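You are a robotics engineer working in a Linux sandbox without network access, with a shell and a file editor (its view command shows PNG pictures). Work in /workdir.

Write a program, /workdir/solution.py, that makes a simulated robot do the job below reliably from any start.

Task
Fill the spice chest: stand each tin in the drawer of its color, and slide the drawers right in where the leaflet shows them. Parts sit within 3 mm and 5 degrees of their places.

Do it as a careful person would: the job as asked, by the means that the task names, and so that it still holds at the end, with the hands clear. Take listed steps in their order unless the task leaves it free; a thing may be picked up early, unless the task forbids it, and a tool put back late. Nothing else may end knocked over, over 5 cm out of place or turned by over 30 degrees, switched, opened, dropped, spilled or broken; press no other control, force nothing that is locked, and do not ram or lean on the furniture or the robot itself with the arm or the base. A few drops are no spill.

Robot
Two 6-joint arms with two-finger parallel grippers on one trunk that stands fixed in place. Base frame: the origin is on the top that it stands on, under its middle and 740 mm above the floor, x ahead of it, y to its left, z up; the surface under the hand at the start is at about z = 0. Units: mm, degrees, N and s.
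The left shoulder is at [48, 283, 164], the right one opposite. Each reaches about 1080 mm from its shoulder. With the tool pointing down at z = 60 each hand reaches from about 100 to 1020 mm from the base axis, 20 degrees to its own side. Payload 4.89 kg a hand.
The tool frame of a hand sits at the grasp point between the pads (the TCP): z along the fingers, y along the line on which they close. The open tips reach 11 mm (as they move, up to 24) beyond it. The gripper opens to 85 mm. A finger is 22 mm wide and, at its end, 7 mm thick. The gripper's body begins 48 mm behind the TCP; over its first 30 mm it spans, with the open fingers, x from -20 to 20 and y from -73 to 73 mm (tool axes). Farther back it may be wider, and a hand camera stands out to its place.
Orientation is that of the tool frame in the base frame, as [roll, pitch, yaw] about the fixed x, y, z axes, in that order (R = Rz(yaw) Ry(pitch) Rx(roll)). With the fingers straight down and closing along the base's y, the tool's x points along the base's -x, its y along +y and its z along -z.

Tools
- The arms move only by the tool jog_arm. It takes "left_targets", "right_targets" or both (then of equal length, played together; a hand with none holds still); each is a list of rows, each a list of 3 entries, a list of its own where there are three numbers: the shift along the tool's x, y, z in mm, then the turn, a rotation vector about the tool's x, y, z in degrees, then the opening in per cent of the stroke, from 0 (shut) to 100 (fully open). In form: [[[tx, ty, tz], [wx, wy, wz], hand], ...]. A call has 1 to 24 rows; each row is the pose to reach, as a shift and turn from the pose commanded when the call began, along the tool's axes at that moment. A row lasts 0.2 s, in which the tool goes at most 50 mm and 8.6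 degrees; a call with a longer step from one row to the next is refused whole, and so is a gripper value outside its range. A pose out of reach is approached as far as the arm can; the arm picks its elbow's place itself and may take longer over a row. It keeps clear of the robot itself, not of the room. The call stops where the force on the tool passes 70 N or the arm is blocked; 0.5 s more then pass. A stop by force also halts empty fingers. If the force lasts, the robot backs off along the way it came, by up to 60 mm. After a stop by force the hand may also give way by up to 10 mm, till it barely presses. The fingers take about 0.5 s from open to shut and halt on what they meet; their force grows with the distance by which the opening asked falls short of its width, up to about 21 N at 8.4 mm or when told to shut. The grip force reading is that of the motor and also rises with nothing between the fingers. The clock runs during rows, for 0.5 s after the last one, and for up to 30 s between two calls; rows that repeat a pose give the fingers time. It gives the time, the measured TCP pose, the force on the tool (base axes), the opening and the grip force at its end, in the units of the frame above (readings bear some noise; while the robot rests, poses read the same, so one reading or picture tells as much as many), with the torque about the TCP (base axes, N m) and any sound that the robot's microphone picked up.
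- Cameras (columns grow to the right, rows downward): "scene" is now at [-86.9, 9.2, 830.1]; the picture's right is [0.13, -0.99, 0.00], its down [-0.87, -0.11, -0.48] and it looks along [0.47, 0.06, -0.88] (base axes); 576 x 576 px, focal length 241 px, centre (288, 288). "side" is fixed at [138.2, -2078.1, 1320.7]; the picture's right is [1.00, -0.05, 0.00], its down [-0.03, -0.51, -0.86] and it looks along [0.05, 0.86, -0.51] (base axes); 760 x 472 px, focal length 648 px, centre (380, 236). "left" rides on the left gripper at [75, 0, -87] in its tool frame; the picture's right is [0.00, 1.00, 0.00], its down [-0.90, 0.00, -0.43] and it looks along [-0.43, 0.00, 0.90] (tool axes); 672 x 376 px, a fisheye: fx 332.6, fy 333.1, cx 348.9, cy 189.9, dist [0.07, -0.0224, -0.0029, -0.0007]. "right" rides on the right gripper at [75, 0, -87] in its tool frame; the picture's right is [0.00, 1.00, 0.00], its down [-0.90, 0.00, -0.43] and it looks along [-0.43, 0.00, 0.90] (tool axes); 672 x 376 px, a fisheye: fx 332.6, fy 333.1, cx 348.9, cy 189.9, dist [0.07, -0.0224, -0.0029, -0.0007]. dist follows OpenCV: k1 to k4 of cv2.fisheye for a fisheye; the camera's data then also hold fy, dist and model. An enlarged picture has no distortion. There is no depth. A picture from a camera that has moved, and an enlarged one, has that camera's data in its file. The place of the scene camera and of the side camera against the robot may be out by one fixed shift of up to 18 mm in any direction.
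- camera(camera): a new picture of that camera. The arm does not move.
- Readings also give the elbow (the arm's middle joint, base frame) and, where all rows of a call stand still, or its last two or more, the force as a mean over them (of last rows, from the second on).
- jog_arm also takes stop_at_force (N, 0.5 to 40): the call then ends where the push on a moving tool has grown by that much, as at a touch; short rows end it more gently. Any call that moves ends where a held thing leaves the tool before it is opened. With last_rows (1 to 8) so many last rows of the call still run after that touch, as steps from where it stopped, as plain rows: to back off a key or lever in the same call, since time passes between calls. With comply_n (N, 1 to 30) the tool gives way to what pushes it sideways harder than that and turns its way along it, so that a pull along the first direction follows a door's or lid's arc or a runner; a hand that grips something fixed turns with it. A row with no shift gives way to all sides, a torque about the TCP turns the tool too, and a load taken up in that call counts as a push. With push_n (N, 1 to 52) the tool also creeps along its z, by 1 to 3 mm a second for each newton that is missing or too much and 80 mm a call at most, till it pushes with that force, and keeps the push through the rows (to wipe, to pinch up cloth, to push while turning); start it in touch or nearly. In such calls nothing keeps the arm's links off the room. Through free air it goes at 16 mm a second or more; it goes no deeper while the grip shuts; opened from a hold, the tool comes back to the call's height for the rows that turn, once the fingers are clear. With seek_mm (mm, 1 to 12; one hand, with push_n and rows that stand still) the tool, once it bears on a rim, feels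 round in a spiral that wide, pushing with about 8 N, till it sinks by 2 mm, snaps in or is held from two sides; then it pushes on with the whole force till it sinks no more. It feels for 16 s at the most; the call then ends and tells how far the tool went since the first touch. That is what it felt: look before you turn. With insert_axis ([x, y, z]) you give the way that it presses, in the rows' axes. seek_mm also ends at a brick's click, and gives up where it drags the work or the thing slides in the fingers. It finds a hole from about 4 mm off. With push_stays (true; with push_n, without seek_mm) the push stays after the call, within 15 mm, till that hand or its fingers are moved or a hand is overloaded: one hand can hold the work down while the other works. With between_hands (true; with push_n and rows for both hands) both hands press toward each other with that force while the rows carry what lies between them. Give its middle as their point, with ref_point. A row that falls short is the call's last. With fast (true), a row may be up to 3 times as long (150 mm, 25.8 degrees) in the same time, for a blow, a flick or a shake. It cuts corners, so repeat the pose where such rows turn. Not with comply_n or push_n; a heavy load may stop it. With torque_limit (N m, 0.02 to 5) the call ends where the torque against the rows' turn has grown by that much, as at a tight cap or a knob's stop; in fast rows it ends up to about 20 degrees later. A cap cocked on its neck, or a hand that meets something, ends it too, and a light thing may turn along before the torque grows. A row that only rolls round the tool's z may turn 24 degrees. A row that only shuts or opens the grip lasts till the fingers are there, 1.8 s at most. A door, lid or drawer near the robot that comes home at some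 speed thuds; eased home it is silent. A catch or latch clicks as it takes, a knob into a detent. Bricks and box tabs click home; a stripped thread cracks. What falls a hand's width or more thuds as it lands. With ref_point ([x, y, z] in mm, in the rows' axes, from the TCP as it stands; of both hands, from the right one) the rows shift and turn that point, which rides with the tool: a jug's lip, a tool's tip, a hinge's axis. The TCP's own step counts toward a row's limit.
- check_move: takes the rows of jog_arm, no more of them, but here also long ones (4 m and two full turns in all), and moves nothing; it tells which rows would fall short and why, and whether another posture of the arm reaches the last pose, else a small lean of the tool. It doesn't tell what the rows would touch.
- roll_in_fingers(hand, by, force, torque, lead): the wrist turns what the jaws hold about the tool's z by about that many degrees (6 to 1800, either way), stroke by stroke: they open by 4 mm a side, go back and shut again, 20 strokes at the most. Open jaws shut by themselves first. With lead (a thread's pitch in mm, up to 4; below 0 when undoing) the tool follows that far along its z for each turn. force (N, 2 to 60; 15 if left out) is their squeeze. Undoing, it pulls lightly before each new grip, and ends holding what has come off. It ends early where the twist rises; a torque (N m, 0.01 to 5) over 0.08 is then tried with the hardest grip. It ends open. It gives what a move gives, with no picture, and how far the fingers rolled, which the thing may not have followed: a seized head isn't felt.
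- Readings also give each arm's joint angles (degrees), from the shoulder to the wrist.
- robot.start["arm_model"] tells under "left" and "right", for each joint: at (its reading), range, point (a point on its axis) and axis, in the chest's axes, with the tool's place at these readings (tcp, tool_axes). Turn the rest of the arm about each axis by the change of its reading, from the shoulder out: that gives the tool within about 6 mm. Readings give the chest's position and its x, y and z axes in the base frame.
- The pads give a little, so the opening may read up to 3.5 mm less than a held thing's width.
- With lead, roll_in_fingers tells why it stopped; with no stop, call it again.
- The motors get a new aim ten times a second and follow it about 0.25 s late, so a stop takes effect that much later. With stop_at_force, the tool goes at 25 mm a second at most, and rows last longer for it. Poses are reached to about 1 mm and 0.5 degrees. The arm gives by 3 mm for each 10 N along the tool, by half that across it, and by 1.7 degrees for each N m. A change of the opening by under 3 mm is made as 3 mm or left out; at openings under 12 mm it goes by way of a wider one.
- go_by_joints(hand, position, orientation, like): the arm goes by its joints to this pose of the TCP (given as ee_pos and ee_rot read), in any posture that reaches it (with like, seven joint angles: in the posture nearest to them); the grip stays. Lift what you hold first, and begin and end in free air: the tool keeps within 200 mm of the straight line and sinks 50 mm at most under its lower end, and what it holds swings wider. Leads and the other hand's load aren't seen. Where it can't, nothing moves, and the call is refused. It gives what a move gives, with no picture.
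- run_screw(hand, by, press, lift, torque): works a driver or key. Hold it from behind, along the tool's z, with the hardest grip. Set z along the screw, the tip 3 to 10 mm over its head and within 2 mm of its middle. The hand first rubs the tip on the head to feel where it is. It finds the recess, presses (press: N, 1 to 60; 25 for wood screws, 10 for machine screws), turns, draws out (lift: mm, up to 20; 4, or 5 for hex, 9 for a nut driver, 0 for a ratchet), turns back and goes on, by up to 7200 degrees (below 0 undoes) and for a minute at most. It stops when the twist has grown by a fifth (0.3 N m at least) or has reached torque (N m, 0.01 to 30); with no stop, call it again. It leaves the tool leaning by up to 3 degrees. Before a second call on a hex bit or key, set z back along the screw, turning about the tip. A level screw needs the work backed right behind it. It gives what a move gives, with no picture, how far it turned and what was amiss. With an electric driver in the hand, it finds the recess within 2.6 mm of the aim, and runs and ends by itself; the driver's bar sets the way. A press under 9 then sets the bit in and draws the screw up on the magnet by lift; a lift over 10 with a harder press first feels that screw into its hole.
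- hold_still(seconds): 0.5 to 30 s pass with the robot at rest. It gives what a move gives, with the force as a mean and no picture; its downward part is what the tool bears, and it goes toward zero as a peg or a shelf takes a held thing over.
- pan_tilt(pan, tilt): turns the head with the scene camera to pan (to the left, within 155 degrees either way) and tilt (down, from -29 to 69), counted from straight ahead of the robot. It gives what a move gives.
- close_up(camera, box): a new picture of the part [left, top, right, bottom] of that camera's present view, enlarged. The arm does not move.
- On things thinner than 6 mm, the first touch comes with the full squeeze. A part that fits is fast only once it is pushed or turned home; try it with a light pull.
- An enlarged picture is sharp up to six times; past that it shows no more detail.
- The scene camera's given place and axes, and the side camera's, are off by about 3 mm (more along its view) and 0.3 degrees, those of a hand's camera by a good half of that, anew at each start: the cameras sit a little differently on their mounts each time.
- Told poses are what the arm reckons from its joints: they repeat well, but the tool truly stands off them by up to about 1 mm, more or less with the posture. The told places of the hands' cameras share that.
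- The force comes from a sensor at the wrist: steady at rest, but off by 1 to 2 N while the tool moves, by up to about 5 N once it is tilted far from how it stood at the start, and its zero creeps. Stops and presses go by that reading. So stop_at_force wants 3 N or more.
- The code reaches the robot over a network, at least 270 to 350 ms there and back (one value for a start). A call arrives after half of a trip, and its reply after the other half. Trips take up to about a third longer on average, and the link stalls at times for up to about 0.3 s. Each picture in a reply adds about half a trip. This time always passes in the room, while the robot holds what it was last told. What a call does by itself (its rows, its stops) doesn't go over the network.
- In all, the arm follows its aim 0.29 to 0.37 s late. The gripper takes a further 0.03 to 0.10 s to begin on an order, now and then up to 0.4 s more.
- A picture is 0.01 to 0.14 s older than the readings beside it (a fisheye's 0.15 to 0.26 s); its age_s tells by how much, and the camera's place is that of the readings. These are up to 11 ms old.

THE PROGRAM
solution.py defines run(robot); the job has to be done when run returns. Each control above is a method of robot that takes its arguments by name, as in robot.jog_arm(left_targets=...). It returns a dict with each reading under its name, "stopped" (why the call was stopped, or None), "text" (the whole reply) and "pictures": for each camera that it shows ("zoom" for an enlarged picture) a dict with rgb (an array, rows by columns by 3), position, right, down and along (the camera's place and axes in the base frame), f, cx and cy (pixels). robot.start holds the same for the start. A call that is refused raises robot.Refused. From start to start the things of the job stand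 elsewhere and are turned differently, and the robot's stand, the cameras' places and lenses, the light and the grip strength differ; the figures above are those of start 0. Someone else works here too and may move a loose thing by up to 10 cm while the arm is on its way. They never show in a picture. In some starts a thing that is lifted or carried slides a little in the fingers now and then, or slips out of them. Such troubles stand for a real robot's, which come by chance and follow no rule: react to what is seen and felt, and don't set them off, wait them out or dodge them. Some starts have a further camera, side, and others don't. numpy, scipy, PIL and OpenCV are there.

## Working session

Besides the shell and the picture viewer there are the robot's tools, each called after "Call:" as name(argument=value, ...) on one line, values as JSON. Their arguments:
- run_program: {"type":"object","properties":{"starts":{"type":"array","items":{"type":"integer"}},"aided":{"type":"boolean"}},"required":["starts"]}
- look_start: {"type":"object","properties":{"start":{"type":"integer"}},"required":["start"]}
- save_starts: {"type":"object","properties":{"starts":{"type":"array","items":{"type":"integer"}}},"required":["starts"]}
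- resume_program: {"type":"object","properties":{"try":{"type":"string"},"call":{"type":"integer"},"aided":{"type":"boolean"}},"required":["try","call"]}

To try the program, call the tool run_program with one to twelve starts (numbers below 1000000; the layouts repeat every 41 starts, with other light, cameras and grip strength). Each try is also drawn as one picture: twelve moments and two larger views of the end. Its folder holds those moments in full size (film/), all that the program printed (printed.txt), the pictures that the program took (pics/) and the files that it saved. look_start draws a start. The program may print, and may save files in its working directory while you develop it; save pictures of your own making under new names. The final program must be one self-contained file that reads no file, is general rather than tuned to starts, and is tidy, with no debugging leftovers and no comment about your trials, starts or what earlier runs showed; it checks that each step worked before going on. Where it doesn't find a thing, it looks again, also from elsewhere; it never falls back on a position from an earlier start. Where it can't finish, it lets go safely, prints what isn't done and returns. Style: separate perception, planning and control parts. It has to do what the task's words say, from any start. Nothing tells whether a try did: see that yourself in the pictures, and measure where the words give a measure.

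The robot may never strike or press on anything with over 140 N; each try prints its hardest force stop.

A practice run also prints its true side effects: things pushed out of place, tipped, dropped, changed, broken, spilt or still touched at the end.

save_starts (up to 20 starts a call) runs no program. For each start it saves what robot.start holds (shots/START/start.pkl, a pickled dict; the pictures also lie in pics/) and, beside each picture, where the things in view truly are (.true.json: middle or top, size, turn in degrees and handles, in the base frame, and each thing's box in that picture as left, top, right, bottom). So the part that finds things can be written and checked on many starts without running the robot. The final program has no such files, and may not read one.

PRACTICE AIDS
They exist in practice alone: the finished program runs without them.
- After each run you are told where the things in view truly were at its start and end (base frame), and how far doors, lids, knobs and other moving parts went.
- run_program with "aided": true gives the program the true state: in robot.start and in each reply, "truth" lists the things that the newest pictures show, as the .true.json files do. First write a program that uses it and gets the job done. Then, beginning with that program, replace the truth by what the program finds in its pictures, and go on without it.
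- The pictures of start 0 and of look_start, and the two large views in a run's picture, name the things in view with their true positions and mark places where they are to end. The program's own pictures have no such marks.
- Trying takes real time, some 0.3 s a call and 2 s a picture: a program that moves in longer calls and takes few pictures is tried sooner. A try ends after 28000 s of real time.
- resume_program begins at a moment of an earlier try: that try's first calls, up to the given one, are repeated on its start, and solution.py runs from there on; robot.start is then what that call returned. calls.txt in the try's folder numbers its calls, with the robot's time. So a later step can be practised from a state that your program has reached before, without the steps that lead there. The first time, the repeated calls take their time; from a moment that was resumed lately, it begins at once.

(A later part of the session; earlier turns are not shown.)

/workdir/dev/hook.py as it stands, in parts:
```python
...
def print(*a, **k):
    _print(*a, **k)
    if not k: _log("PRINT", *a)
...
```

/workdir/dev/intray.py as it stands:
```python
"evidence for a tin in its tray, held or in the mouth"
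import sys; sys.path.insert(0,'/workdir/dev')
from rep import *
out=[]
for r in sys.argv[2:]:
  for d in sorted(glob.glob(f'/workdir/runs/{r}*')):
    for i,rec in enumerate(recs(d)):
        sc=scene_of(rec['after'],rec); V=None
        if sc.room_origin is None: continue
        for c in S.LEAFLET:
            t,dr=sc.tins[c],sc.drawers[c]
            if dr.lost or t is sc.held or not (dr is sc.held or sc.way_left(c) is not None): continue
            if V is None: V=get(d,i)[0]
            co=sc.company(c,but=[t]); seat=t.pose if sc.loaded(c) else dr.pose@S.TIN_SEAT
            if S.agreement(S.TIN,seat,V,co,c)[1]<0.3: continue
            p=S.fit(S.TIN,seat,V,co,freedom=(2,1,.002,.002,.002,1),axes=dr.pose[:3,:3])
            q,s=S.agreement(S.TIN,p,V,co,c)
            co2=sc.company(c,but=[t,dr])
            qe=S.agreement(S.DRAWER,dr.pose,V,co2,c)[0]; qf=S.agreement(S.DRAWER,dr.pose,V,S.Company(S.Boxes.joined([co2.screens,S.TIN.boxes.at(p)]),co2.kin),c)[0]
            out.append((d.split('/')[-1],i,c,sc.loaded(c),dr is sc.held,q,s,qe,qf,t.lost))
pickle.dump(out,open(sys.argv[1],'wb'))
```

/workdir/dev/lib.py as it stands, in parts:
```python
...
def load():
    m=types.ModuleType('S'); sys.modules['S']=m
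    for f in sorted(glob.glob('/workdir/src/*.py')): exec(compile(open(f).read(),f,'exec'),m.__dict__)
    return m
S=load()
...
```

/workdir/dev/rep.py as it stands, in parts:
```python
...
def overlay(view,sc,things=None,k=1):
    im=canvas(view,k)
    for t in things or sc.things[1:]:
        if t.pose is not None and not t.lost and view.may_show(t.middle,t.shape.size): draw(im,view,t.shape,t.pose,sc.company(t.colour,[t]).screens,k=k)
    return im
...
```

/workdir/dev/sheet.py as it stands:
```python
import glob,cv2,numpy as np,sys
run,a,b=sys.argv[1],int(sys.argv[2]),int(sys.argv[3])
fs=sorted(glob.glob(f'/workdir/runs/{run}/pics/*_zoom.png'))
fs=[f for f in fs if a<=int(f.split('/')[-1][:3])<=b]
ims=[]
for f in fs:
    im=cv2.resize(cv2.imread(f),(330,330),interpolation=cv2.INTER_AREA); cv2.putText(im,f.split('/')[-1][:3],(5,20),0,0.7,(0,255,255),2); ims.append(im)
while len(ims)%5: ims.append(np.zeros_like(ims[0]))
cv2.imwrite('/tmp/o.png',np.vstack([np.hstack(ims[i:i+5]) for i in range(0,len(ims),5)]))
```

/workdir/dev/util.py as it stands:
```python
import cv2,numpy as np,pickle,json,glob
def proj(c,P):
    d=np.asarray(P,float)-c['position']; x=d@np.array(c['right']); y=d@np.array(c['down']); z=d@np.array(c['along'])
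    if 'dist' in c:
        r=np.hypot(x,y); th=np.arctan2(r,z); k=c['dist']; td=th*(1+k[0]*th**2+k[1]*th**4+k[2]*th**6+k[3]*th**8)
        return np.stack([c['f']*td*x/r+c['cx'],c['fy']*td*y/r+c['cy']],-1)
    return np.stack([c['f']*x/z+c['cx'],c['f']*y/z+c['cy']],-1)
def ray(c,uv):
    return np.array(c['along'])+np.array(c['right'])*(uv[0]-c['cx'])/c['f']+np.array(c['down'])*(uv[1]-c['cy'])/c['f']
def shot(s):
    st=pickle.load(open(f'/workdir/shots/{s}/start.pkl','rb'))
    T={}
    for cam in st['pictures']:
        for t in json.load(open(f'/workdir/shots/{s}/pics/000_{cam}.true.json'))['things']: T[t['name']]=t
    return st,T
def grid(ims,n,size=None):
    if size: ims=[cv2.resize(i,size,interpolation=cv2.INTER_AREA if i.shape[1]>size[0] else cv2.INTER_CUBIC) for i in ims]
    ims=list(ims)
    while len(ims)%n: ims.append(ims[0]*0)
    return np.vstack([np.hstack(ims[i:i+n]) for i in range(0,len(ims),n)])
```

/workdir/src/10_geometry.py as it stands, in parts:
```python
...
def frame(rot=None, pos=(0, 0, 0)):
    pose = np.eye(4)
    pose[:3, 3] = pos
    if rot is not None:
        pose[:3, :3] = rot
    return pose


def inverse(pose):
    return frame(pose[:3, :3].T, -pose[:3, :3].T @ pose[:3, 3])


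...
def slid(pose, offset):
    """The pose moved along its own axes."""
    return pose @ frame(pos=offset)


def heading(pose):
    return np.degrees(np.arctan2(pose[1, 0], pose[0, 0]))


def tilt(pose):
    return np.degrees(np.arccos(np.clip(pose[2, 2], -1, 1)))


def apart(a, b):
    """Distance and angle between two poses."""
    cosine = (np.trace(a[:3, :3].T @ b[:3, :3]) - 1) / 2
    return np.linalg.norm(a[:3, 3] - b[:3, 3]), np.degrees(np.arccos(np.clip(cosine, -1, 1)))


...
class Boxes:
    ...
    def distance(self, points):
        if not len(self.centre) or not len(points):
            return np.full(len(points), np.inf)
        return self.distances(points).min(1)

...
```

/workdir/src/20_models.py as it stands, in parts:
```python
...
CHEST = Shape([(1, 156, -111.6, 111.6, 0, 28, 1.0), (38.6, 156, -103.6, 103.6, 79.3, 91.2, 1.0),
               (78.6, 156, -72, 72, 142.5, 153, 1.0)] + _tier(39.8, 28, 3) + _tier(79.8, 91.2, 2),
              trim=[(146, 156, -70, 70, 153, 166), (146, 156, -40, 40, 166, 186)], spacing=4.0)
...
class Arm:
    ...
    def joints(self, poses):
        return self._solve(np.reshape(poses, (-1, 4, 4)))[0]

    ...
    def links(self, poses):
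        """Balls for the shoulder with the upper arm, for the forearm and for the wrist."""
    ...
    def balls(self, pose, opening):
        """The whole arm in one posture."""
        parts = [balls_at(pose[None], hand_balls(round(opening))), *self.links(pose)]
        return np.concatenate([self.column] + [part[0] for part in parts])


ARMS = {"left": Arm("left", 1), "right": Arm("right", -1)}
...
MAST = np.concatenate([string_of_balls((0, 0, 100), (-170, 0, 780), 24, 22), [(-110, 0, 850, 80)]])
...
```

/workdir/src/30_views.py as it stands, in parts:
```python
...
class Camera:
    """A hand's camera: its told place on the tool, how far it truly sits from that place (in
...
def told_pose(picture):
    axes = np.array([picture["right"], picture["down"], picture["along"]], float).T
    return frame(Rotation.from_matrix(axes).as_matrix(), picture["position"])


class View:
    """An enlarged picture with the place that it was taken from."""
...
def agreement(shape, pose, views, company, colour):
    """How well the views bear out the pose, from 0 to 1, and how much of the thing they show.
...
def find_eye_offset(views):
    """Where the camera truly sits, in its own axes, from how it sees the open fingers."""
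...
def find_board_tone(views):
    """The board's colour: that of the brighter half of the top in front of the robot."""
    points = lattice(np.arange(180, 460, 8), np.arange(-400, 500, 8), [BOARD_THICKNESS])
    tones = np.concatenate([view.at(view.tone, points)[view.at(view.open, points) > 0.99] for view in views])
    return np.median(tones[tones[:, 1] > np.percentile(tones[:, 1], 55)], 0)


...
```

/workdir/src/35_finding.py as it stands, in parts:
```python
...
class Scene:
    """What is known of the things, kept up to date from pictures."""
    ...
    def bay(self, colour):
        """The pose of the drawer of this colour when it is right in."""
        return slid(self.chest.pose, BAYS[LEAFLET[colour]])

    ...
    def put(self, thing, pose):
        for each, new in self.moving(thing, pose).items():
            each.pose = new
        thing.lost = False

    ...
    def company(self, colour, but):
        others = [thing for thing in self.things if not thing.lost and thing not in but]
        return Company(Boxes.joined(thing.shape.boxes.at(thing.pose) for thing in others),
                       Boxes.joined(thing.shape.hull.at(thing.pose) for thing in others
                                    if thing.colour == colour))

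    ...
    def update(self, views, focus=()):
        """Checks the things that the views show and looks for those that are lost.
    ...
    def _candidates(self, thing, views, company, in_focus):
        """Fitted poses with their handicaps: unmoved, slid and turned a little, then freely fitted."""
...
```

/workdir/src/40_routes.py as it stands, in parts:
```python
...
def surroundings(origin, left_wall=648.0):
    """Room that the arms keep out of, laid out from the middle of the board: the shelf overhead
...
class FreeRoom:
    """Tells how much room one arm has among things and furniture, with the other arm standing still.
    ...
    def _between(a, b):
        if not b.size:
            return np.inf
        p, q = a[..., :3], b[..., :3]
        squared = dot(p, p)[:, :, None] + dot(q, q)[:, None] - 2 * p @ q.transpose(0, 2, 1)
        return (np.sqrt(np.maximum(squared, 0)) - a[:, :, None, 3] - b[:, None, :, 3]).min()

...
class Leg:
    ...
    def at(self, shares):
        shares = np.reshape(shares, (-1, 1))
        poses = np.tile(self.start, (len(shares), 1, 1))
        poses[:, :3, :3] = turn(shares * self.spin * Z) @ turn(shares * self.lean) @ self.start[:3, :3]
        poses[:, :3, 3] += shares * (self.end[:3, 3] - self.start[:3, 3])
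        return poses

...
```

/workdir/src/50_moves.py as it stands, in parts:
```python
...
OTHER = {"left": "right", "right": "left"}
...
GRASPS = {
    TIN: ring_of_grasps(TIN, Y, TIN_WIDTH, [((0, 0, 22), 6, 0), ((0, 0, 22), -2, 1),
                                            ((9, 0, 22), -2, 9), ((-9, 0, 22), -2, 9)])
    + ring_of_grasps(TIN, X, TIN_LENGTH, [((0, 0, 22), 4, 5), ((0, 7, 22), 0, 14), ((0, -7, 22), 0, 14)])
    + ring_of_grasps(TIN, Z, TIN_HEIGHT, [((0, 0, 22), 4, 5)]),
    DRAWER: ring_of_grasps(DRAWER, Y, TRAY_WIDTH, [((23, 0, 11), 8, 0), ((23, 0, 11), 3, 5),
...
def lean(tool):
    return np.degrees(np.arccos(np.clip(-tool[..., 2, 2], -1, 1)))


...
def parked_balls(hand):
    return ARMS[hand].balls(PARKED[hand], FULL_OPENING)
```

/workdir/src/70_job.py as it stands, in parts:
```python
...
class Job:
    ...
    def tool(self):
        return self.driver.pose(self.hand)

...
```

```bash
cd /workdir && cat > /tmp/a.py <<'E'
import sys; sys.path.insert(0,'/workdir/dev')
from lib import *
import json
d='/workdir/runs/024_start6030/pics/'
st,_=shot(0); 
T0=S.frame(S.Rotation.from_euler('xyz',st['left_ee_rot'],degrees=True).as_matrix(),st['left_ee_pos'])
mount=S.inverse(T0)@S.told_pose(st['pictures']['left'])
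fur=S.surroundings((349,0,0)); chest=S.CHEST.hull.at(S.frame(pos=(409-78,0,14)))
for f in sorted(glob.glob(d+'*_zoom.json')):
    n=int(f.split('/')[-1][:3])
    if not 160<=n<=235: continue
    T=S.told_pose(json.load(open(f)))@S.inverse(mount)
    A=S.ARMS['left']; u,fo,w=[x[0] for x in A.links(T)]
    g=lambda B,b:(B.distance(b[:,:3])-b[:,3]).min()
    print(n,T[:3,3].round(),'yaw %.0f lean %.0f'%(S.heading(T),S.lean(T)),A.joints(T)[0].round(),'elbow',fo[2,:3].round(),'wrist',fo[-1,:3].round(),'fore: room %.0f chest %.0f mast %.0f'%(g(fur,fo),g(chest,fo),S.FreeRoom._between(fo[None],S.MAST[None])),'wr chest %.0f'%g(chest,w))
E
python /tmp/a.py; python - <<'E'
import cv2,numpy as np
a=[cv2.imread(f'/workdir/runs/024_start6030/film/{n}.png') for n in ('07_374s','08_557s')]
print(a[0].shape); cv2.imwrite('/tmp/o.png',np.hstack([cv2.resize(x,None,fx=1.6,fy=1.6) for x in a]))
E
```

```text
162 [346.   1. 157.] yaw -180 lean 0 [ 40.   6. 112. 118.  90.  41.] elbow [ 95. 390. 587.] wrist [353. 161. 400.] fore: room 176 chest 210 mast 225 wr chest 193
166 [ 221. -374.  115.] yaw -95 lean 2 [ 69.  47.  57. 107.  90. 154.] elbow [172. 129. 452.] wrist [ 302. -228.  353.] fore: room 233 chest 213 mast 64 wr chest 214
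173 [ 276. -240.  118.] yaw -180 lean 30 [53. 39. 71. 90. 67. 49.] elbow [222. 208. 495.] wrist [440. -89. 361.] fore: room 107 chest 126 mast 154 wr chest 123
178 [ 276. -240.  117.] yaw -180 lean 30 [52. 39. 71. 91. 67. 49.] elbow [222. 208. 495.] wrist [441. -88. 360.] fore: room 107 chest 125 mast 154 wr chest 122
180 [ 290. -218.  119.] yaw -150 lean 42 [ 45.  32.  90. 108.  50.  70.] elbow [218. 263. 526.] wrist [451.  21. 323.] fore: room 82 chest 79 mast 190 wr chest 79
184 [ 291. -218.   57.] yaw -150 lean 42 [ 45.  37.  92. 115.  50.  70.] elbow [240. 242. 505.] wrist [452.  22. 260.] fore: room 73 chest 19 mast 191 wr chest 17
189 [ 290. -218.  120.] yaw -150 lean 42 [ 45.  32.  89. 108.  50.  70.] elbow [218. 262. 526.] wrist [451.  20. 324.] fore: room 82 chest 80 mast 190 wr chest 80
192 [ 292. -218.   57.] yaw -150 lean 42 [ 45.  37.  92. 116.  50.  70.] elbow [240. 242. 506.] wrist [452.  22. 260.] fore: room 73 chest 19 mast 191 wr chest 17
198 [ 274. -202.  120.] yaw -120 lean 42 [ 45.  24. 111. 147.  50. 109.] elbow [182. 299. 553.] wrist [376.  96. 279.] fore: room 149 chest 73 mast 192 wr chest 74
204 [ 274. -202.  119.] yaw -120 lean 42 [ 45.  24. 111. 148.  49. 110.] elbow [183. 299. 552.] wrist [375.  98. 276.] fore: room 150 chest 71 mast 193 wr chest 72
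209 [ 232. -156.  119.] yaw -90 lean 42 [ 50.  18. 129. 181.  64. 148.] elbow [143. 321. 569.] wrist [277. 152. 241.] fore: room 189 chest 126 mast 191 wr chest 124
212 [ 233. -157.   55.] yaw -90 lean 42 [ 50.  28. 130. 192.  64. 148.] elbow [187. 269. 540.] wrist [278. 151. 178.] fore: room 166 chest 80 mast 173 wr chest 78
218 [ 232. -109.   96.] yaw -90 lean 42 [ 45.  17. 137. 186.  62. 144.] elbow [146. 333. 571.] wrist [264. 203. 221.] fore: room 186 chest 139 mast 200 wr chest 140
224 [376. 197. 132.] yaw -76 lean 0 [ 15.  -9. 132. 122.  90. 119.] elbow [ -6. 438. 584.] wrist [313. 345. 374.] fore: room 148 chest 310 mast 228 wr chest 199
231 [ 233. -154.  158.] yaw -90 lean 0 [ 60.  18.  98. 115.  90. 151.] elbow [125. 306. 568.] wrist [294.  -4. 400.] fore: room 204 chest 214 mast 180 wr chest 211
234 [ 230. -191.   93.] yaw -91 lean 0 [ 62.  26.  96. 122.  90. 152.] elbow [148. 253. 545.] wrist [297. -44. 336.] fore: room 196 chest 157 mast 145 wr chest 153
(400, 640, 3)
```

View /tmp/o.png

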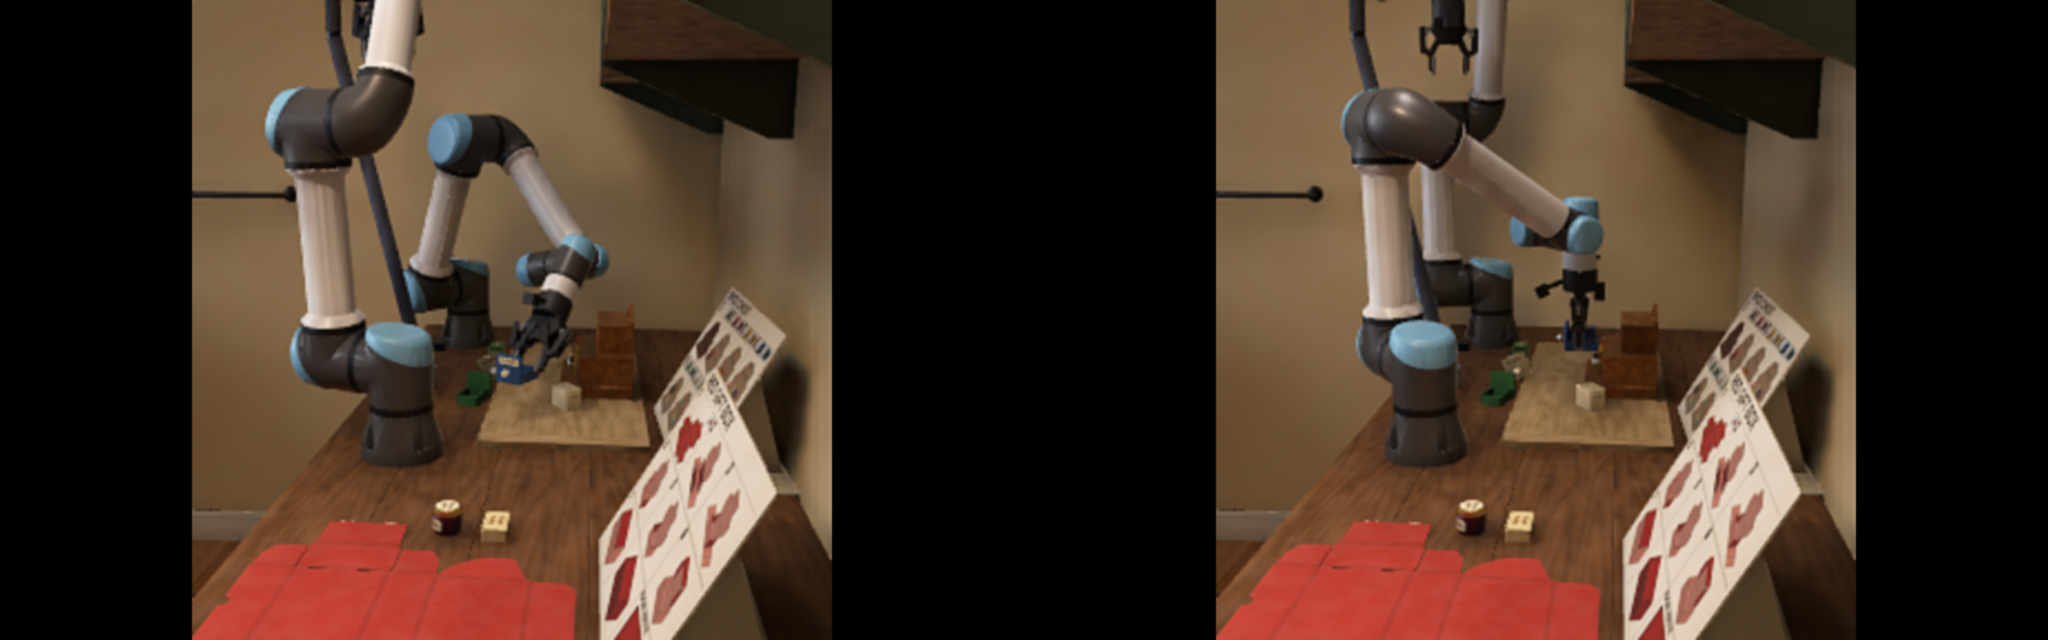

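```bash
cd /workdir; cat src/50_moves.py
```

```text
# ======================================================================================
# Planning: grasps and moves
# ======================================================================================

HOVER, FINGER_MARGIN = 70.0, 2.0
STEEPEST_LEAN = 52.0
# How far past an expected touch the hand aims.
OVERSHOOT = 4.0
PARKED = {hand: pointing_down(0, 190 * arm.side, 715, -70 * arm.side) for hand, arm in ARMS.items()}
OTHER = {"left": "right", "right": "left"}


@dataclass(eq=False)
class Grasp:
    """The tool's pose in the frame of the thing, the width between the pads, and a dislike."""

    tool: np.ndarray
    width: float
    cost: float = 0.0

    def as_taken(self, tool):
        """The grasp of a hand that shut at `tool`; the pads draw the thing square between them."""
        off = inverse(self.tool) @ tool
        kept = frame(turn(turn_vector(off[:3, :3]) * Y), off[:3, 3] * (1, 0, 1))
        return Grasp(self.tool @ kept, self.width)


def ring_of_grasps(shape, closing, width, places):
    """Grasps that close along one axis and come from all round it.

    Each place is a point, how far the fingertips reach past it, and a cost.
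    """
    grasps, balls = [], hand_balls(min(width + 7, FULL_OPENING))
    for angle, side, (point, depth, cost) in itertools.product(range(0, 360, 15), (1, -1), places):
        way = turn(angle * closing) @ np.roll(closing, 1)
        tool = frame(np.array([np.cross(side * closing, way), side * closing, way]).T,
                     np.add(point, (depth - tip_reach(width)) * way))
        if (shape.boxes.distance(apply(tool, balls[:, :3])) - balls[:, 3]).min() > 1.8:
            grasps.append(Grasp(tool, width, cost))
    return grasps


GRASPS = {
    TIN: ring_of_grasps(TIN, Y, TIN_WIDTH, [((0, 0, 22), 6, 0), ((0, 0, 22), -2, 1),
                                            ((9, 0, 22), -2, 9), ((-9, 0, 22), -2, 9)])
    + ring_of_grasps(TIN, X, TIN_LENGTH, [((0, 0, 22), 4, 5), ((0, 7, 22), 0, 14), ((0, -7, 22), 0, 14)])
    + ring_of_grasps(TIN, Z, TIN_HEIGHT, [((0, 0, 22), 4, 5)]),
    DRAWER: ring_of_grasps(DRAWER, Y, TRAY_WIDTH, [((23, 0, 11), 8, 0), ((23, 0, 11), 3, 5),
                                                   ((35, 0, 11), 8, 8), ((35, 0, 11), 3, 12),
                                                   ((48, 0, 11), 8, 16)])
    + ring_of_grasps(DRAWER, Y, PLATE_SIZE, [((-3.4, 0, 30), 4, 14)])
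    + ring_of_grasps(DRAWER, X, PLATE_THICKNESS, [((-3.4, 0, 42), 8, 12), ((-3.4, 0, 46), 8, 16)])
    + ring_of_grasps(DRAWER, X, TRAY_LENGTH + PLATE_THICKNESS, [((29.5, 0, 13), -10, 40)])}

# Ways to lie other than upright, for turning a thing over in two moves.
SIDE_RESTS = {TIN: (Y, -Y, X, -X), DRAWER: (Y, -Y, -X)}

# In the frame of a bay: the lane in which its drawer is lowered and slid in.
LANE = Boxes.spanning([(-112, -8, -54, 54, -5, 150)])
# In the frame of the chest: where no part is put out of the way.
FORECOURT = Boxes.spanning([(-85, 0, -130, 130, 0, 100)])


def lean(tool):
    return np.degrees(np.arccos(np.clip(-tool[..., 2, 2], -1, 1)))


@dataclass
class Move:
    """Carry a thing to a goal, which is a pose in the frame of the `anchor` if there is one."""

    thing: Thing
    hand: str
    grasp: Grasp
    goal: np.ndarray
    anchor: Thing = None

    @property
    def target(self):
        return self.goal if self.anchor is None else self.anchor.pose @ self.goal


@dataclass
class Push:
    """Push a drawer that lies in the mouth of its bay right in."""

    thing: Thing
    hand: str


@dataclass
class Way:
    """Tool poses from free air to the work, and the opening for coming or going empty."""

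    poses: list
    opening: float


class Planner:
    """Chooses the next move. `hand` is the one that is out; `grip` is how it holds the scene's
    held thing; `assumed` gives things other poses than they have, or takes them away.

    `margin` is the least gap that the fingers keep. A move that is under way makes do with less.
    `mishaps` are the hands and tool poses with which something has gone wrong.
    """

    def __init__(self, scene, hand, grip=None, margin=FINGER_MARGIN, mishaps=(), assumed=()):
        self.scene, self.hand, self.grip, self.margin, self.mishaps = scene, hand, grip, margin, mishaps
        self.layout = {thing: thing.pose for thing in scene.things} | dict(assumed)
        self.hands = [hand] if scene.held else [hand, OTHER[hand]]
        self._ways_to_take = {}

    def assuming(self, changes):
        return Planner(self.scene, self.hand, self.grip, self.margin, self.mishaps, self.layout | changes)

    def shunned(self, hand, tool):
        """What has gone wrong twice is not tried again."""
        return sum(hand == other and close(tool, pose, 8, 10) for other, pose in self.mishaps) > 1

    def room(self, hand, without=()):
        things = Boxes.joined(thing.shape.boxes.at(pose) for thing, pose in self.layout.items()
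                              if pose is not None and thing not in without)
        return FreeRoom(ARMS[hand], things, surroundings(self.scene.room_origin),
                        parked_balls(OTHER[hand]), spare=self.margin)

    def load(self, group, tool, slack=0.0):
        """What a hand at `tool` carries, as balls in the tool frame."""
        points = np.concatenate([apply(inverse(tool) @ self.layout[thing], thing.shape.skin)
                                 for thing in group])
        return np.column_stack([points, np.full(len(points), -slack)])

    def group(self, thing):
        return [thing, *self.scene.riders(thing)]

    # ----- can a hand get at it?

    def access(self, hand, group, grasp):
        """The way by which a hand lifts the group from where it lies, or sets it there."""
        tool = self.layout[group[0]] @ grasp.tool
        room = self.room(hand, without=group)
        if (lean(tool) > STEEPEST_LEAN or self.shunned(hand, tool)
                or room.clearance(tool, grasp.width) < self.margin - 1):
            return None
        opening = self._opening(hand, tool, grasp)
        if opening is None:
            return None
        load = self.load(group, tool, slack=2.5)
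        for aside in (0, -25, 30, 60):
            first = (3 if aside else 6) * Z + aside * self.scene.chest.pose[:3, 0]
            poses = [shifted(tool, first + rise * Z) for rise in (HOVER, 45, 20, 0)]
            if room.clearance(poses, grasp.width, load) > self.margin - 1:
                return Way([poses[0], poses[-1], tool], opening)
        return None

    def _opening(self, hand, tool, grasp, extras=(18, 12, 7)):
        """The opening with which the empty hand best comes and goes along its fingers."""
        room, poses = self.room(hand), [slid(tool, -back * Z) for back in (0, 12, 25, 45, HOVER)]
        best = (self.margin - 0.5, None)
        for extra in extras:
            opening = min(grasp.width + extra, FULL_OPENING)
            gap = room.clearance(poses, opening)
            if gap > best[0] + 0.5:
                best = (gap, opening)
            if gap > 2.9:
                break
        return best[1]

    def way_to_take(self, thing, hand, grasp):
        if (hand, grasp, thing) not in self._ways_to_take:
            self._ways_to_take[hand, grasp, thing] = self.access(hand, self.group(thing), grasp)
        return self._ways_to_take[hand, grasp, thing]

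    def way_to_deliver(self, move):
        """Two poses to stop at and look, then those at which the thing touches down."""
        if move.anchor is self.scene.chest:
            return self._way_into_bay(move)
        there = self.assuming(self.scene.moving(move.thing, move.target))
        way = there.access(move.hand, self.group(move.thing), move.grasp)
        if way is None or not close(way.poses[1], way.poses[2], 10, 1):
            return None
        above, _, tool = way.poses
        if move.anchor is None:
            return Way([above, shifted(tool, 12 * Z), tool], way.opening)
        aside = slid(shifted(above, 15 * Z), -35 * X)
        if there.room(move.hand).clearance(aside, move.grasp.width) < TRANSIT_MARGIN:
            aside = above
        return Way([aside, shifted(tool, (TRAY_HEIGHT + 6) * Z), tool], way.opening)

    def _way_into_bay(self, move):
        group, grasp = self.group(move.thing), move.grasp

        def tool_at(out, up):
            return slid(move.target, (-out, 0, up)) @ grasp.tool

        if lean(tool_at(0, 0)) > 25 or self.shunned(move.hand, tool_at(0, 0)):
            return None
        entry, room = TRAY_LENGTH + 7, self.room(move.hand, without=group)
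        load = self.load(group, self.layout[move.thing] @ grasp.tool)
        if room.clearance([tool_at(entry, up) for up in (HOVER, 45, 20, 4)], grasp.width, load) < self.margin:
            return None
        gaps = {out: room.clearance([tool_at(back, 0) for back in (out, entry)], grasp.width)
                for out in range(30, 55, 2)}
        wanted = np.clip(max(gaps.values()), self.margin, FINGER_MARGIN)
        for out in [out for out, gap in gaps.items() if gap >= wanted]:
            there = self.assuming(self.scene.moving(move.thing, slid(move.target, -out * X)))
            opening = there._opening(move.hand, tool_at(out, 0), grasp, extras=(10, 7))
            if opening is not None:
                return Way([tool_at(entry, up) for up in (HOVER, 6, 0)] + [tool_at(out, 0)], opening)
        return None

    def way_to_push(self, push):
        """Down before the knob with shut fingers, then along the bay."""
        colour = push.thing.colour
        bay, left = self.scene.bay(colour), self.scene.way_left(colour)
        if left is None:
            return None
        sideways = apply(inverse(bay) @ push.thing.pose, -KNOB_REACH * X)[1]
        at_knob = pointing_down(-KNOB_REACH - FINGER_WIDTH / 2, 0, KNOB_HEIGHT - 12 + tip_reach(0))
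        before = bay @ shifted(at_knob, (-left - 6, sideways, 0))
        poses = [shifted(before, HOVER * Z), before, bay @ shifted(at_knob, OVERSHOOT * X)]
        room = self.room(push.hand, without=self.group(push.thing))
        samples = np.concatenate([leg.sampled(8, 4) for leg in Leg.chain(*poses)])
        free = room.clearance(samples, 0.0) > self.margin - 0.5 and not self.shunned(push.hand, poses[-1])
        return Way(poses, 0.0) if free else None

    # ----- single moves

    def _first_hand(self, *places):
        """The hand that is out, unless more has gone wrong for it near these places."""
        def mishaps(hand):
            return sum(hand == other and np.linalg.norm(pose[:3, 3] - places, axis=1).min() < 70
                       for other, pose in self.mishaps)

        return min(self.hands, key=lambda hand: mishaps(hand) // 2)

    def _holds(self, thing, goal):
        """(cost, hand, grasp) for the grasps that lean little enough here and at the goal."""
        grasps = GRASPS[thing.shape]
        tools = np.array([grasp.tool for grasp in grasps])
        here, there = lean(self.layout[thing] @ tools), lean(goal @ tools)
        costs = 0.3 * (here + there) + [grasp.cost for grasp in grasps]
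        first = self._first_hand(apply(self.layout[thing], thing.shape.middle), goal[:3, 3])
        holds = [(costs[i] + 15 * (hand != first), hand, grasps[i]) for hand in self.hands
                 for i in np.flatnonzero(np.maximum(here, there) < STEEPEST_LEAN)]
        return sorted(holds, key=lambda hold: hold[0])

    def carry(self, thing, goals, anchor=None, limit=np.inf, suits=lambda goal: True):
        """A move to the first of the goals that suits and can be reached at a cost within the limit."""
        held = thing is self.scene.held
        for goal in goals:
            target = goal if anchor is None else anchor.pose @ goal
            holds = [(0.0, self.hand, self.grip)] if held else (
                hold for hold in self._holds(thing, target)
                if hold[0] < limit and self.way_to_take(thing, *hold[1:]))
            for count, (_, hand, grasp) in enumerate(itertools.islice(holds, 40 if anchor else 16)):
                if count == 0 and not suits(goal):
                    break
                move = Move(thing, hand, grasp, goal, anchor)
                way, tool = self.way_to_deliver(move), self.layout[thing] @ grasp.tool
                if way and self.room(hand, without=self.group(thing)).route(
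                        tool if held else self.way_to_take(thing, hand, grasp).poses[0], way.poses[0],
                        grasp.width, self.load(self.group(thing), tool)):
                    return move
        return None

    def seat_tin(self, colour):
        tin, drawer = self.scene.tins[colour], self.scene.drawers[colour]
        seats = [TIN_AIM, TIN_AIM @ frame(turn(180 * Z))]
        seats.sort(key=lambda seat: apart(drawer.pose @ seat, tin.pose)[1])
        return self.carry(tin, seats, drawer, limit=14) or self.carry(tin, seats, drawer, limit=36)

    def insert_drawer(self, colour):
        return self.carry(self.scene.drawers[colour], [frame(pos=BAYS[LEAFLET[colour]])],
                          self.scene.chest, limit=34)

    def push_drawer(self, colour):
        pushes = (Push(self.scene.drawers[colour], hand) for hand in self.hands)
        return next((push for push in pushes if self.way_to_push(push)), None)

    # ----- putting things where they are easier to work with

    def level_under(self, shape, pose):
        """The height of the board or of the top, if the thing's whole footprint is over one of them."""
        points = apply(inverse(self.scene.board.pose) @ pose, shape.corners)
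        beyond = (np.abs(points[:, :2]) - BOARD.high[:2]).max(1)
        return BOARD_THICKNESS if beyond.max() < 6 else 0.0 if beyond.min() > 1 else None

    def _plain_grasps(self, shape):
        upright = [grasp for grasp in GRASPS[shape] if lean(grasp.tool) < 1]
        if shape is DRAWER:
            return [grasp for grasp in upright if grasp.cost == 0 and grasp.tool[0, 0] < 0]
        return [grasp for grasp in upright if grasp.cost == 1]

    def handy(self, thing, pose):
        """Whether the job can go on from this pose: the tin goes in and the drawer lifts out."""
        tin, drawer = self.scene.tins[thing.colour], self.scene.drawers[thing.colour]
        seat = (pose if thing is drawer else drawer.pose) @ TIN_SEAT
        seated = self.assuming({thing: pose} | {tin: seat})
        seating = [hand for hand in ARMS if any(seated.access(hand, [tin], grasp)
                                                for grasp in self._plain_grasps(TIN))]
        if thing is tin:
            there = self.assuming({tin: pose})
            return any(all(there.access(hand, [tin], grasp) for grasp in self._plain_grasps(TIN))
                       for hand in seating or ARMS)
        return bool(seating) and any(seated.access(hand, [drawer, tin], grasp)
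                                     for hand in ARMS for grasp in self._plain_grasps(DRAWER))

    def ready_for_tin(self, drawer):
        level = self.level_under(DRAWER, drawer.pose)
        return (tilt(drawer.pose) < 3 and level is not None and abs(drawer.pose[2, 3] - level) < 3
                and self.handy(drawer, drawer.pose))

    def spots(self, thing, ups, barred):
        """Free, flat places outside the `barred` boxes, the best first, with one of the thing's
        directions `ups` upward."""
        scene, shape, chest = self.scene, thing.shape, self.scene.chest.pose
        others = [other.shape.boxes.at(pose) for other, pose in self.layout.items()
                  if pose is not None and other not in (scene.board, *self.group(thing))]
        others = Boxes.joined(others + [MAST_FOOT.grown(20), barred])
        places = apply(chest, lattice(np.arange(-220, 130, 20), np.arange(-340, 341, 20), [10]))
        gaps = others.distance(places)
        keep = (gaps > 35) & (places[:, 0] > 110)
        places, gaps = places[keep], gaps[keep]
        ideal = apply(chest, (-75, 0, 0))
        place_costs = (0.25 * np.linalg.norm(places - thing.middle, axis=1)
                       + 0.3 * np.linalg.norm(places - ideal, axis=1)
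                       + 2 * np.maximum(shape.size + 35 - gaps, 0))
        rots = spun(ups, 30)
        turn_costs = np.array([0.15 * apart(frame(rot), thing.pose)[1]
                               + 0.3 * abs(heading(rot)) * (shape is DRAWER) for rot in rots])
        for index in np.argsort((place_costs[:, None] + turn_costs).ravel())[:4000]:
            place, rot = places[index // len(rots)], rots[index % len(rots)]
            pose = frame(rot, place - rot @ shape.middle)
            level = self.level_under(shape, pose)
            if level is not None:
                pose = shifted(pose, (level - apply(pose, shape.corners)[:, 2].min()) * Z)
                skin = apply(pose, shape.skin)
                edge = np.abs(apply(inverse(scene.board.pose), skin)[:, :2]) - BOARD.high[:2]
                if others.distance(skin).min() > 14 and np.abs(edge.max(1)).min() > 5:
                    yield pose

    def put_aside(self, thing, *boxes):
        return self.restage(thing, Boxes.joined([FORECOURT.at(self.scene.chest.pose), *boxes]))

    def _spread_spots(self, thing, ups, barred, count):
        spread = []
        for pose in self.spots(thing, ups, barred):
            if not any(close(pose, other, 45, 10) for other in spread):
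                spread.append(pose)
                if len(spread) == count:
                    break
        return spread

    def restage(self, thing, barred=NOTHING):
        """A move that leaves the thing upright and handy or, failing that, a step nearer to it."""
        upright = self._spread_spots(thing, [Z], barred, 70)
        by_key = {id(pose): pose for pose in upright}
        handy = functools.cache(lambda key: self.handy(thing, by_key[key]))
        for limit in (14, 30, np.inf):
            move = self.carry(thing, upright, limit=limit, suits=lambda pose: handy(id(pose)))
            if move:
                return move
        move = self.carry(thing, upright)
        if move is None and (tilt(thing.pose) > 60 or thing is self.scene.held):
            return self._turn_over(thing, barred)
        return move

    def _turn_over(self, thing, barred):
        """Lays a fallen thing so that it can be stood up next, or else so that it can be laid on a side."""
        def turnable(pose, ups):
            there = self.assuming({thing: pose})
            return any(there.access(hand, [thing], grasp) for up in ups
                       for _, hand, grasp in there._holds(thing, frame(least_turn(up, Z))))

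        sides, as_it_lies = SIDE_RESTS[thing.shape], [thing.pose[2, :3]]
        lying = self._spread_spots(thing, sides, barred, 160)
        move = self.carry(thing, lying, suits=lambda pose: turnable(pose, [Z]))
        if move or thing is self.scene.held:
            return move or self.carry(thing, lying)
        return self.carry(thing, self._spread_spots(thing, as_it_lies, barred, 160),
                          suits=lambda pose: turnable(pose, sides))

    # ----- what to do next

    def next_move(self, colour, play):
        """The next move toward having this colour's drawer filled and in, or None.

        A tin that stands more than `play` off the middle of its tray is stood there again.
        """
        scene, held = self.scene, self.scene.held
        tin, drawer = scene.tins[colour], scene.drawers[colour]
        lane = LANE.at(scene.bay(colour))
        in_lane = [part for part in self._loose_parts() if part not in (held, *self.group(drawer), tin)
                   and lane.distance(apply(part.pose, part.shape.skin)).min() < 0]
        if in_lane:
            subject, tries = in_lane[0], [lambda plan: plan.put_aside(in_lane[0])]
        elif scene.loaded(colour) and scene.way_left(colour) is not None:
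            subject, tries = None, [lambda plan: plan.push_drawer(colour)]
        elif scene.loaded(colour):
            subject, tries = drawer, [lambda plan: plan.insert_drawer(colour),
                                      lambda plan: plan.restage(drawer)]
            if held is None and scene.off_centre(colour) > play:
                tries.insert(0, lambda plan: plan.seat_tin(colour))
        elif held is not drawer and self.ready_for_tin(drawer):
            subject, tries = tin, [lambda plan: plan.seat_tin(colour), lambda plan: plan.restage(tin)]
        else:
            subject, tries = drawer, [lambda plan: plan.restage(drawer)]
        if held not in (None, subject):
            return self.put_aside(held)
        return next(filter(None, (attempt(self) for attempt in tries)), None) or self._make_room(
            subject or drawer, tries)

    def _loose_parts(self):
        """The parts that may be moved: not those in the bays, and a filled drawer as one."""
        riders = self.scene.carried()
        return [part for part in self.scene.parts if part.pose is not None and part not in riders]

    def _make_room(self, subject, tries):
        """A move that takes away a neighbour which stands in the way of all the tries."""
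        if self.scene.held:
            return None
        distance = {part: np.linalg.norm(part.middle - subject.middle) for part in self._loose_parts()
                    if part is not subject}
        near = sorted((part for part in distance if distance[part] < 150), key=distance.get)
        in_the_way = [part for part in near[:3] if any(
            attempt(self.assuming(self.scene.moving(part, None))) for attempt in tries)]
        round_it = Boxes.spanning([(-110, 110) * 3]).at(frame(pos=subject.middle))
        return next(filter(None, (self.put_aside(part, round_it) for part in in_the_way or near)), None)


@functools.cache
def parked_balls(hand):
    return ARMS[hand].balls(PARKED[hand], FULL_OPENING)
```

```bash
cd /workdir && cat > dev/raw.py <<'E'
"views of final-build runs, from pics alone"
import sys; sys.path.insert(0,'/workdir/dev')
from rep import *
import json
_st,_=shot(0)
MOUNT=S.inverse(S.frame(S.Rotation.from_euler('xyz',_st['left_ee_rot'],degrees=True).as_matrix(),_st['left_ee_pos']))@S.told_pose(_st['pictures']['left'])
def view(run,n,cam,hand,op=85):
    f=f'/workdir/runs/{run}/pics/{n:03d}_zoom'; p=json.load(open(f+'.json')); p['rgb']=cv2.imread(f+'.png')[...,::-1]
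    T=S.told_pose(p)@S.inverse(MOUNT)
    return S.View(p,cam,np.concatenate([S.MAST,S.MAST_FOOT_BALLS,S.ARMS[hand].balls(T,op),S.parked_balls(S.OTHER[hand])]))
def nums(run): return [int(f.split('/')[-1][:3]) for f in sorted(glob.glob(f'/workdir/runs/{run}/pics/*_zoom.png'))]
def camera(run,ns,hand):
    cam=S.Camera(MOUNT); V=[view(run,n,cam,hand) for n in ns]
    cam.offset,cam.board_tone=S.find_eye_offset(V),S.find_board_tone(V); return cam,V
E
cat > /tmp/b.py <<'E'
import sys; sys.path.insert(0,'/workdir/dev')
from raw import *
run='024_start6030'; N=nums(run); print(N[:12])
camR,V=camera(run,N[:4],'right'); sc=S.Scene(); sc.update(V)
camL,V=camera(run,N[4:5],'left'); print(camR.offset,camL.offset,V[0].tool[:3,3])
for c in ('red','yellow'): sc.drawers[c].pose=sc.bay(c); sc.tins[c].pose=sc.bay(c)@S.TIN_SEAT
d=sc.drawers['blue']; print(S.tilt(d.pose),d.middle)
v=view(run,166,camL,'left',62); sc.update([v],[d]); print(S.tilt(d.pose),d.middle)
g=S.inverse(d.pose)@S.slid(v.tool,70*S.Z); G=min(S.GRASPS[S.DRAWER],key=lambda x:sum(S.apart(x.tool,g))); print(G.tool,G.cost,S.apart(G.tool,g))
ims=[overlay(v,sc,[d])]; sc.held=d; grip=G.tool
for n in (173,178,184):
    v=view(run,n,camL,'left',49); sc.put(d,v.tool@S.inverse(grip)); co=sc.company('blue',[d]); p0=d.pose
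    res=[(S.agreement(S.DRAWER,p,[v],co,'blue'),h,S.apart(p,p0)) for h,p in sc._candidates(d,[v],co,True)]
    for r in sorted(res,key=lambda r:-r[0][0])[:4]: print(n,np.round(r[0],2),round(r[1],2),np.round(r[2],1))
    sc.update([v],[d]); grip=S.inverse(d.pose)@v.tool; print('tilt',S.tilt(d.pose)); ims.append(overlay(v,sc,[d]))
cv2.imwrite('/tmp/o.png',grid([cv2.resize(i,(672,600)) for i in ims],2))
E
python /tmp/b.py
```

```text
[6, 9, 11, 14, 18, 24, 33, 37, 43, 47, 56, 60]
[-0.61 -1.04 -0.05] [ 0.85  0.01 -0.46] [213.96   1.22 352.48]
28.01095035929034 [ 218.04 -394.47   37.8 ]
28.020766922251493 [ 218.18 -396.39   38.7 ]
[[-0.87  0.   -0.5  41.64]
 [ 0.    1.    0.    0.  ]
 [ 0.5   0.   -0.87 22.5 ]
 [ 0.    0.    0.    1.  ]] 8 (np.float64(2.873502082481105), np.float64(0.7668794992690888))
173 [0.43 0.32] 0.12 [68.6 85.7]
173 [0.43 0.89] 0.12 [43.5 59.5]
173 [0.42 0.32] 0.1 [68.1 86.1]
173 [0.4  1.02] 0.12 [39.9 46.9]
tilt 0.40197506799817095
178 [0.56 0.98] 0.09 [19.9 12.8]
178 [0.52 0.95] 0.11 [20.1 17.8]
178 [0.52 1.07] 0.12 [24.2 29.1]
178 [0.49 0.73] 0.12 [47.1 72.9]
tilt 12.72669589797515
184 [0.93 1.02] 0.05 [7.5 1.4]
184 [0.93 1.02] 0.06 [7.4 1. ]
184 [0.93 1.02] 0.07 [7.8 2. ]
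184 [0.93 1.02] 0.06 [7.7 1.8]
tilt 0.6319368852353099
```

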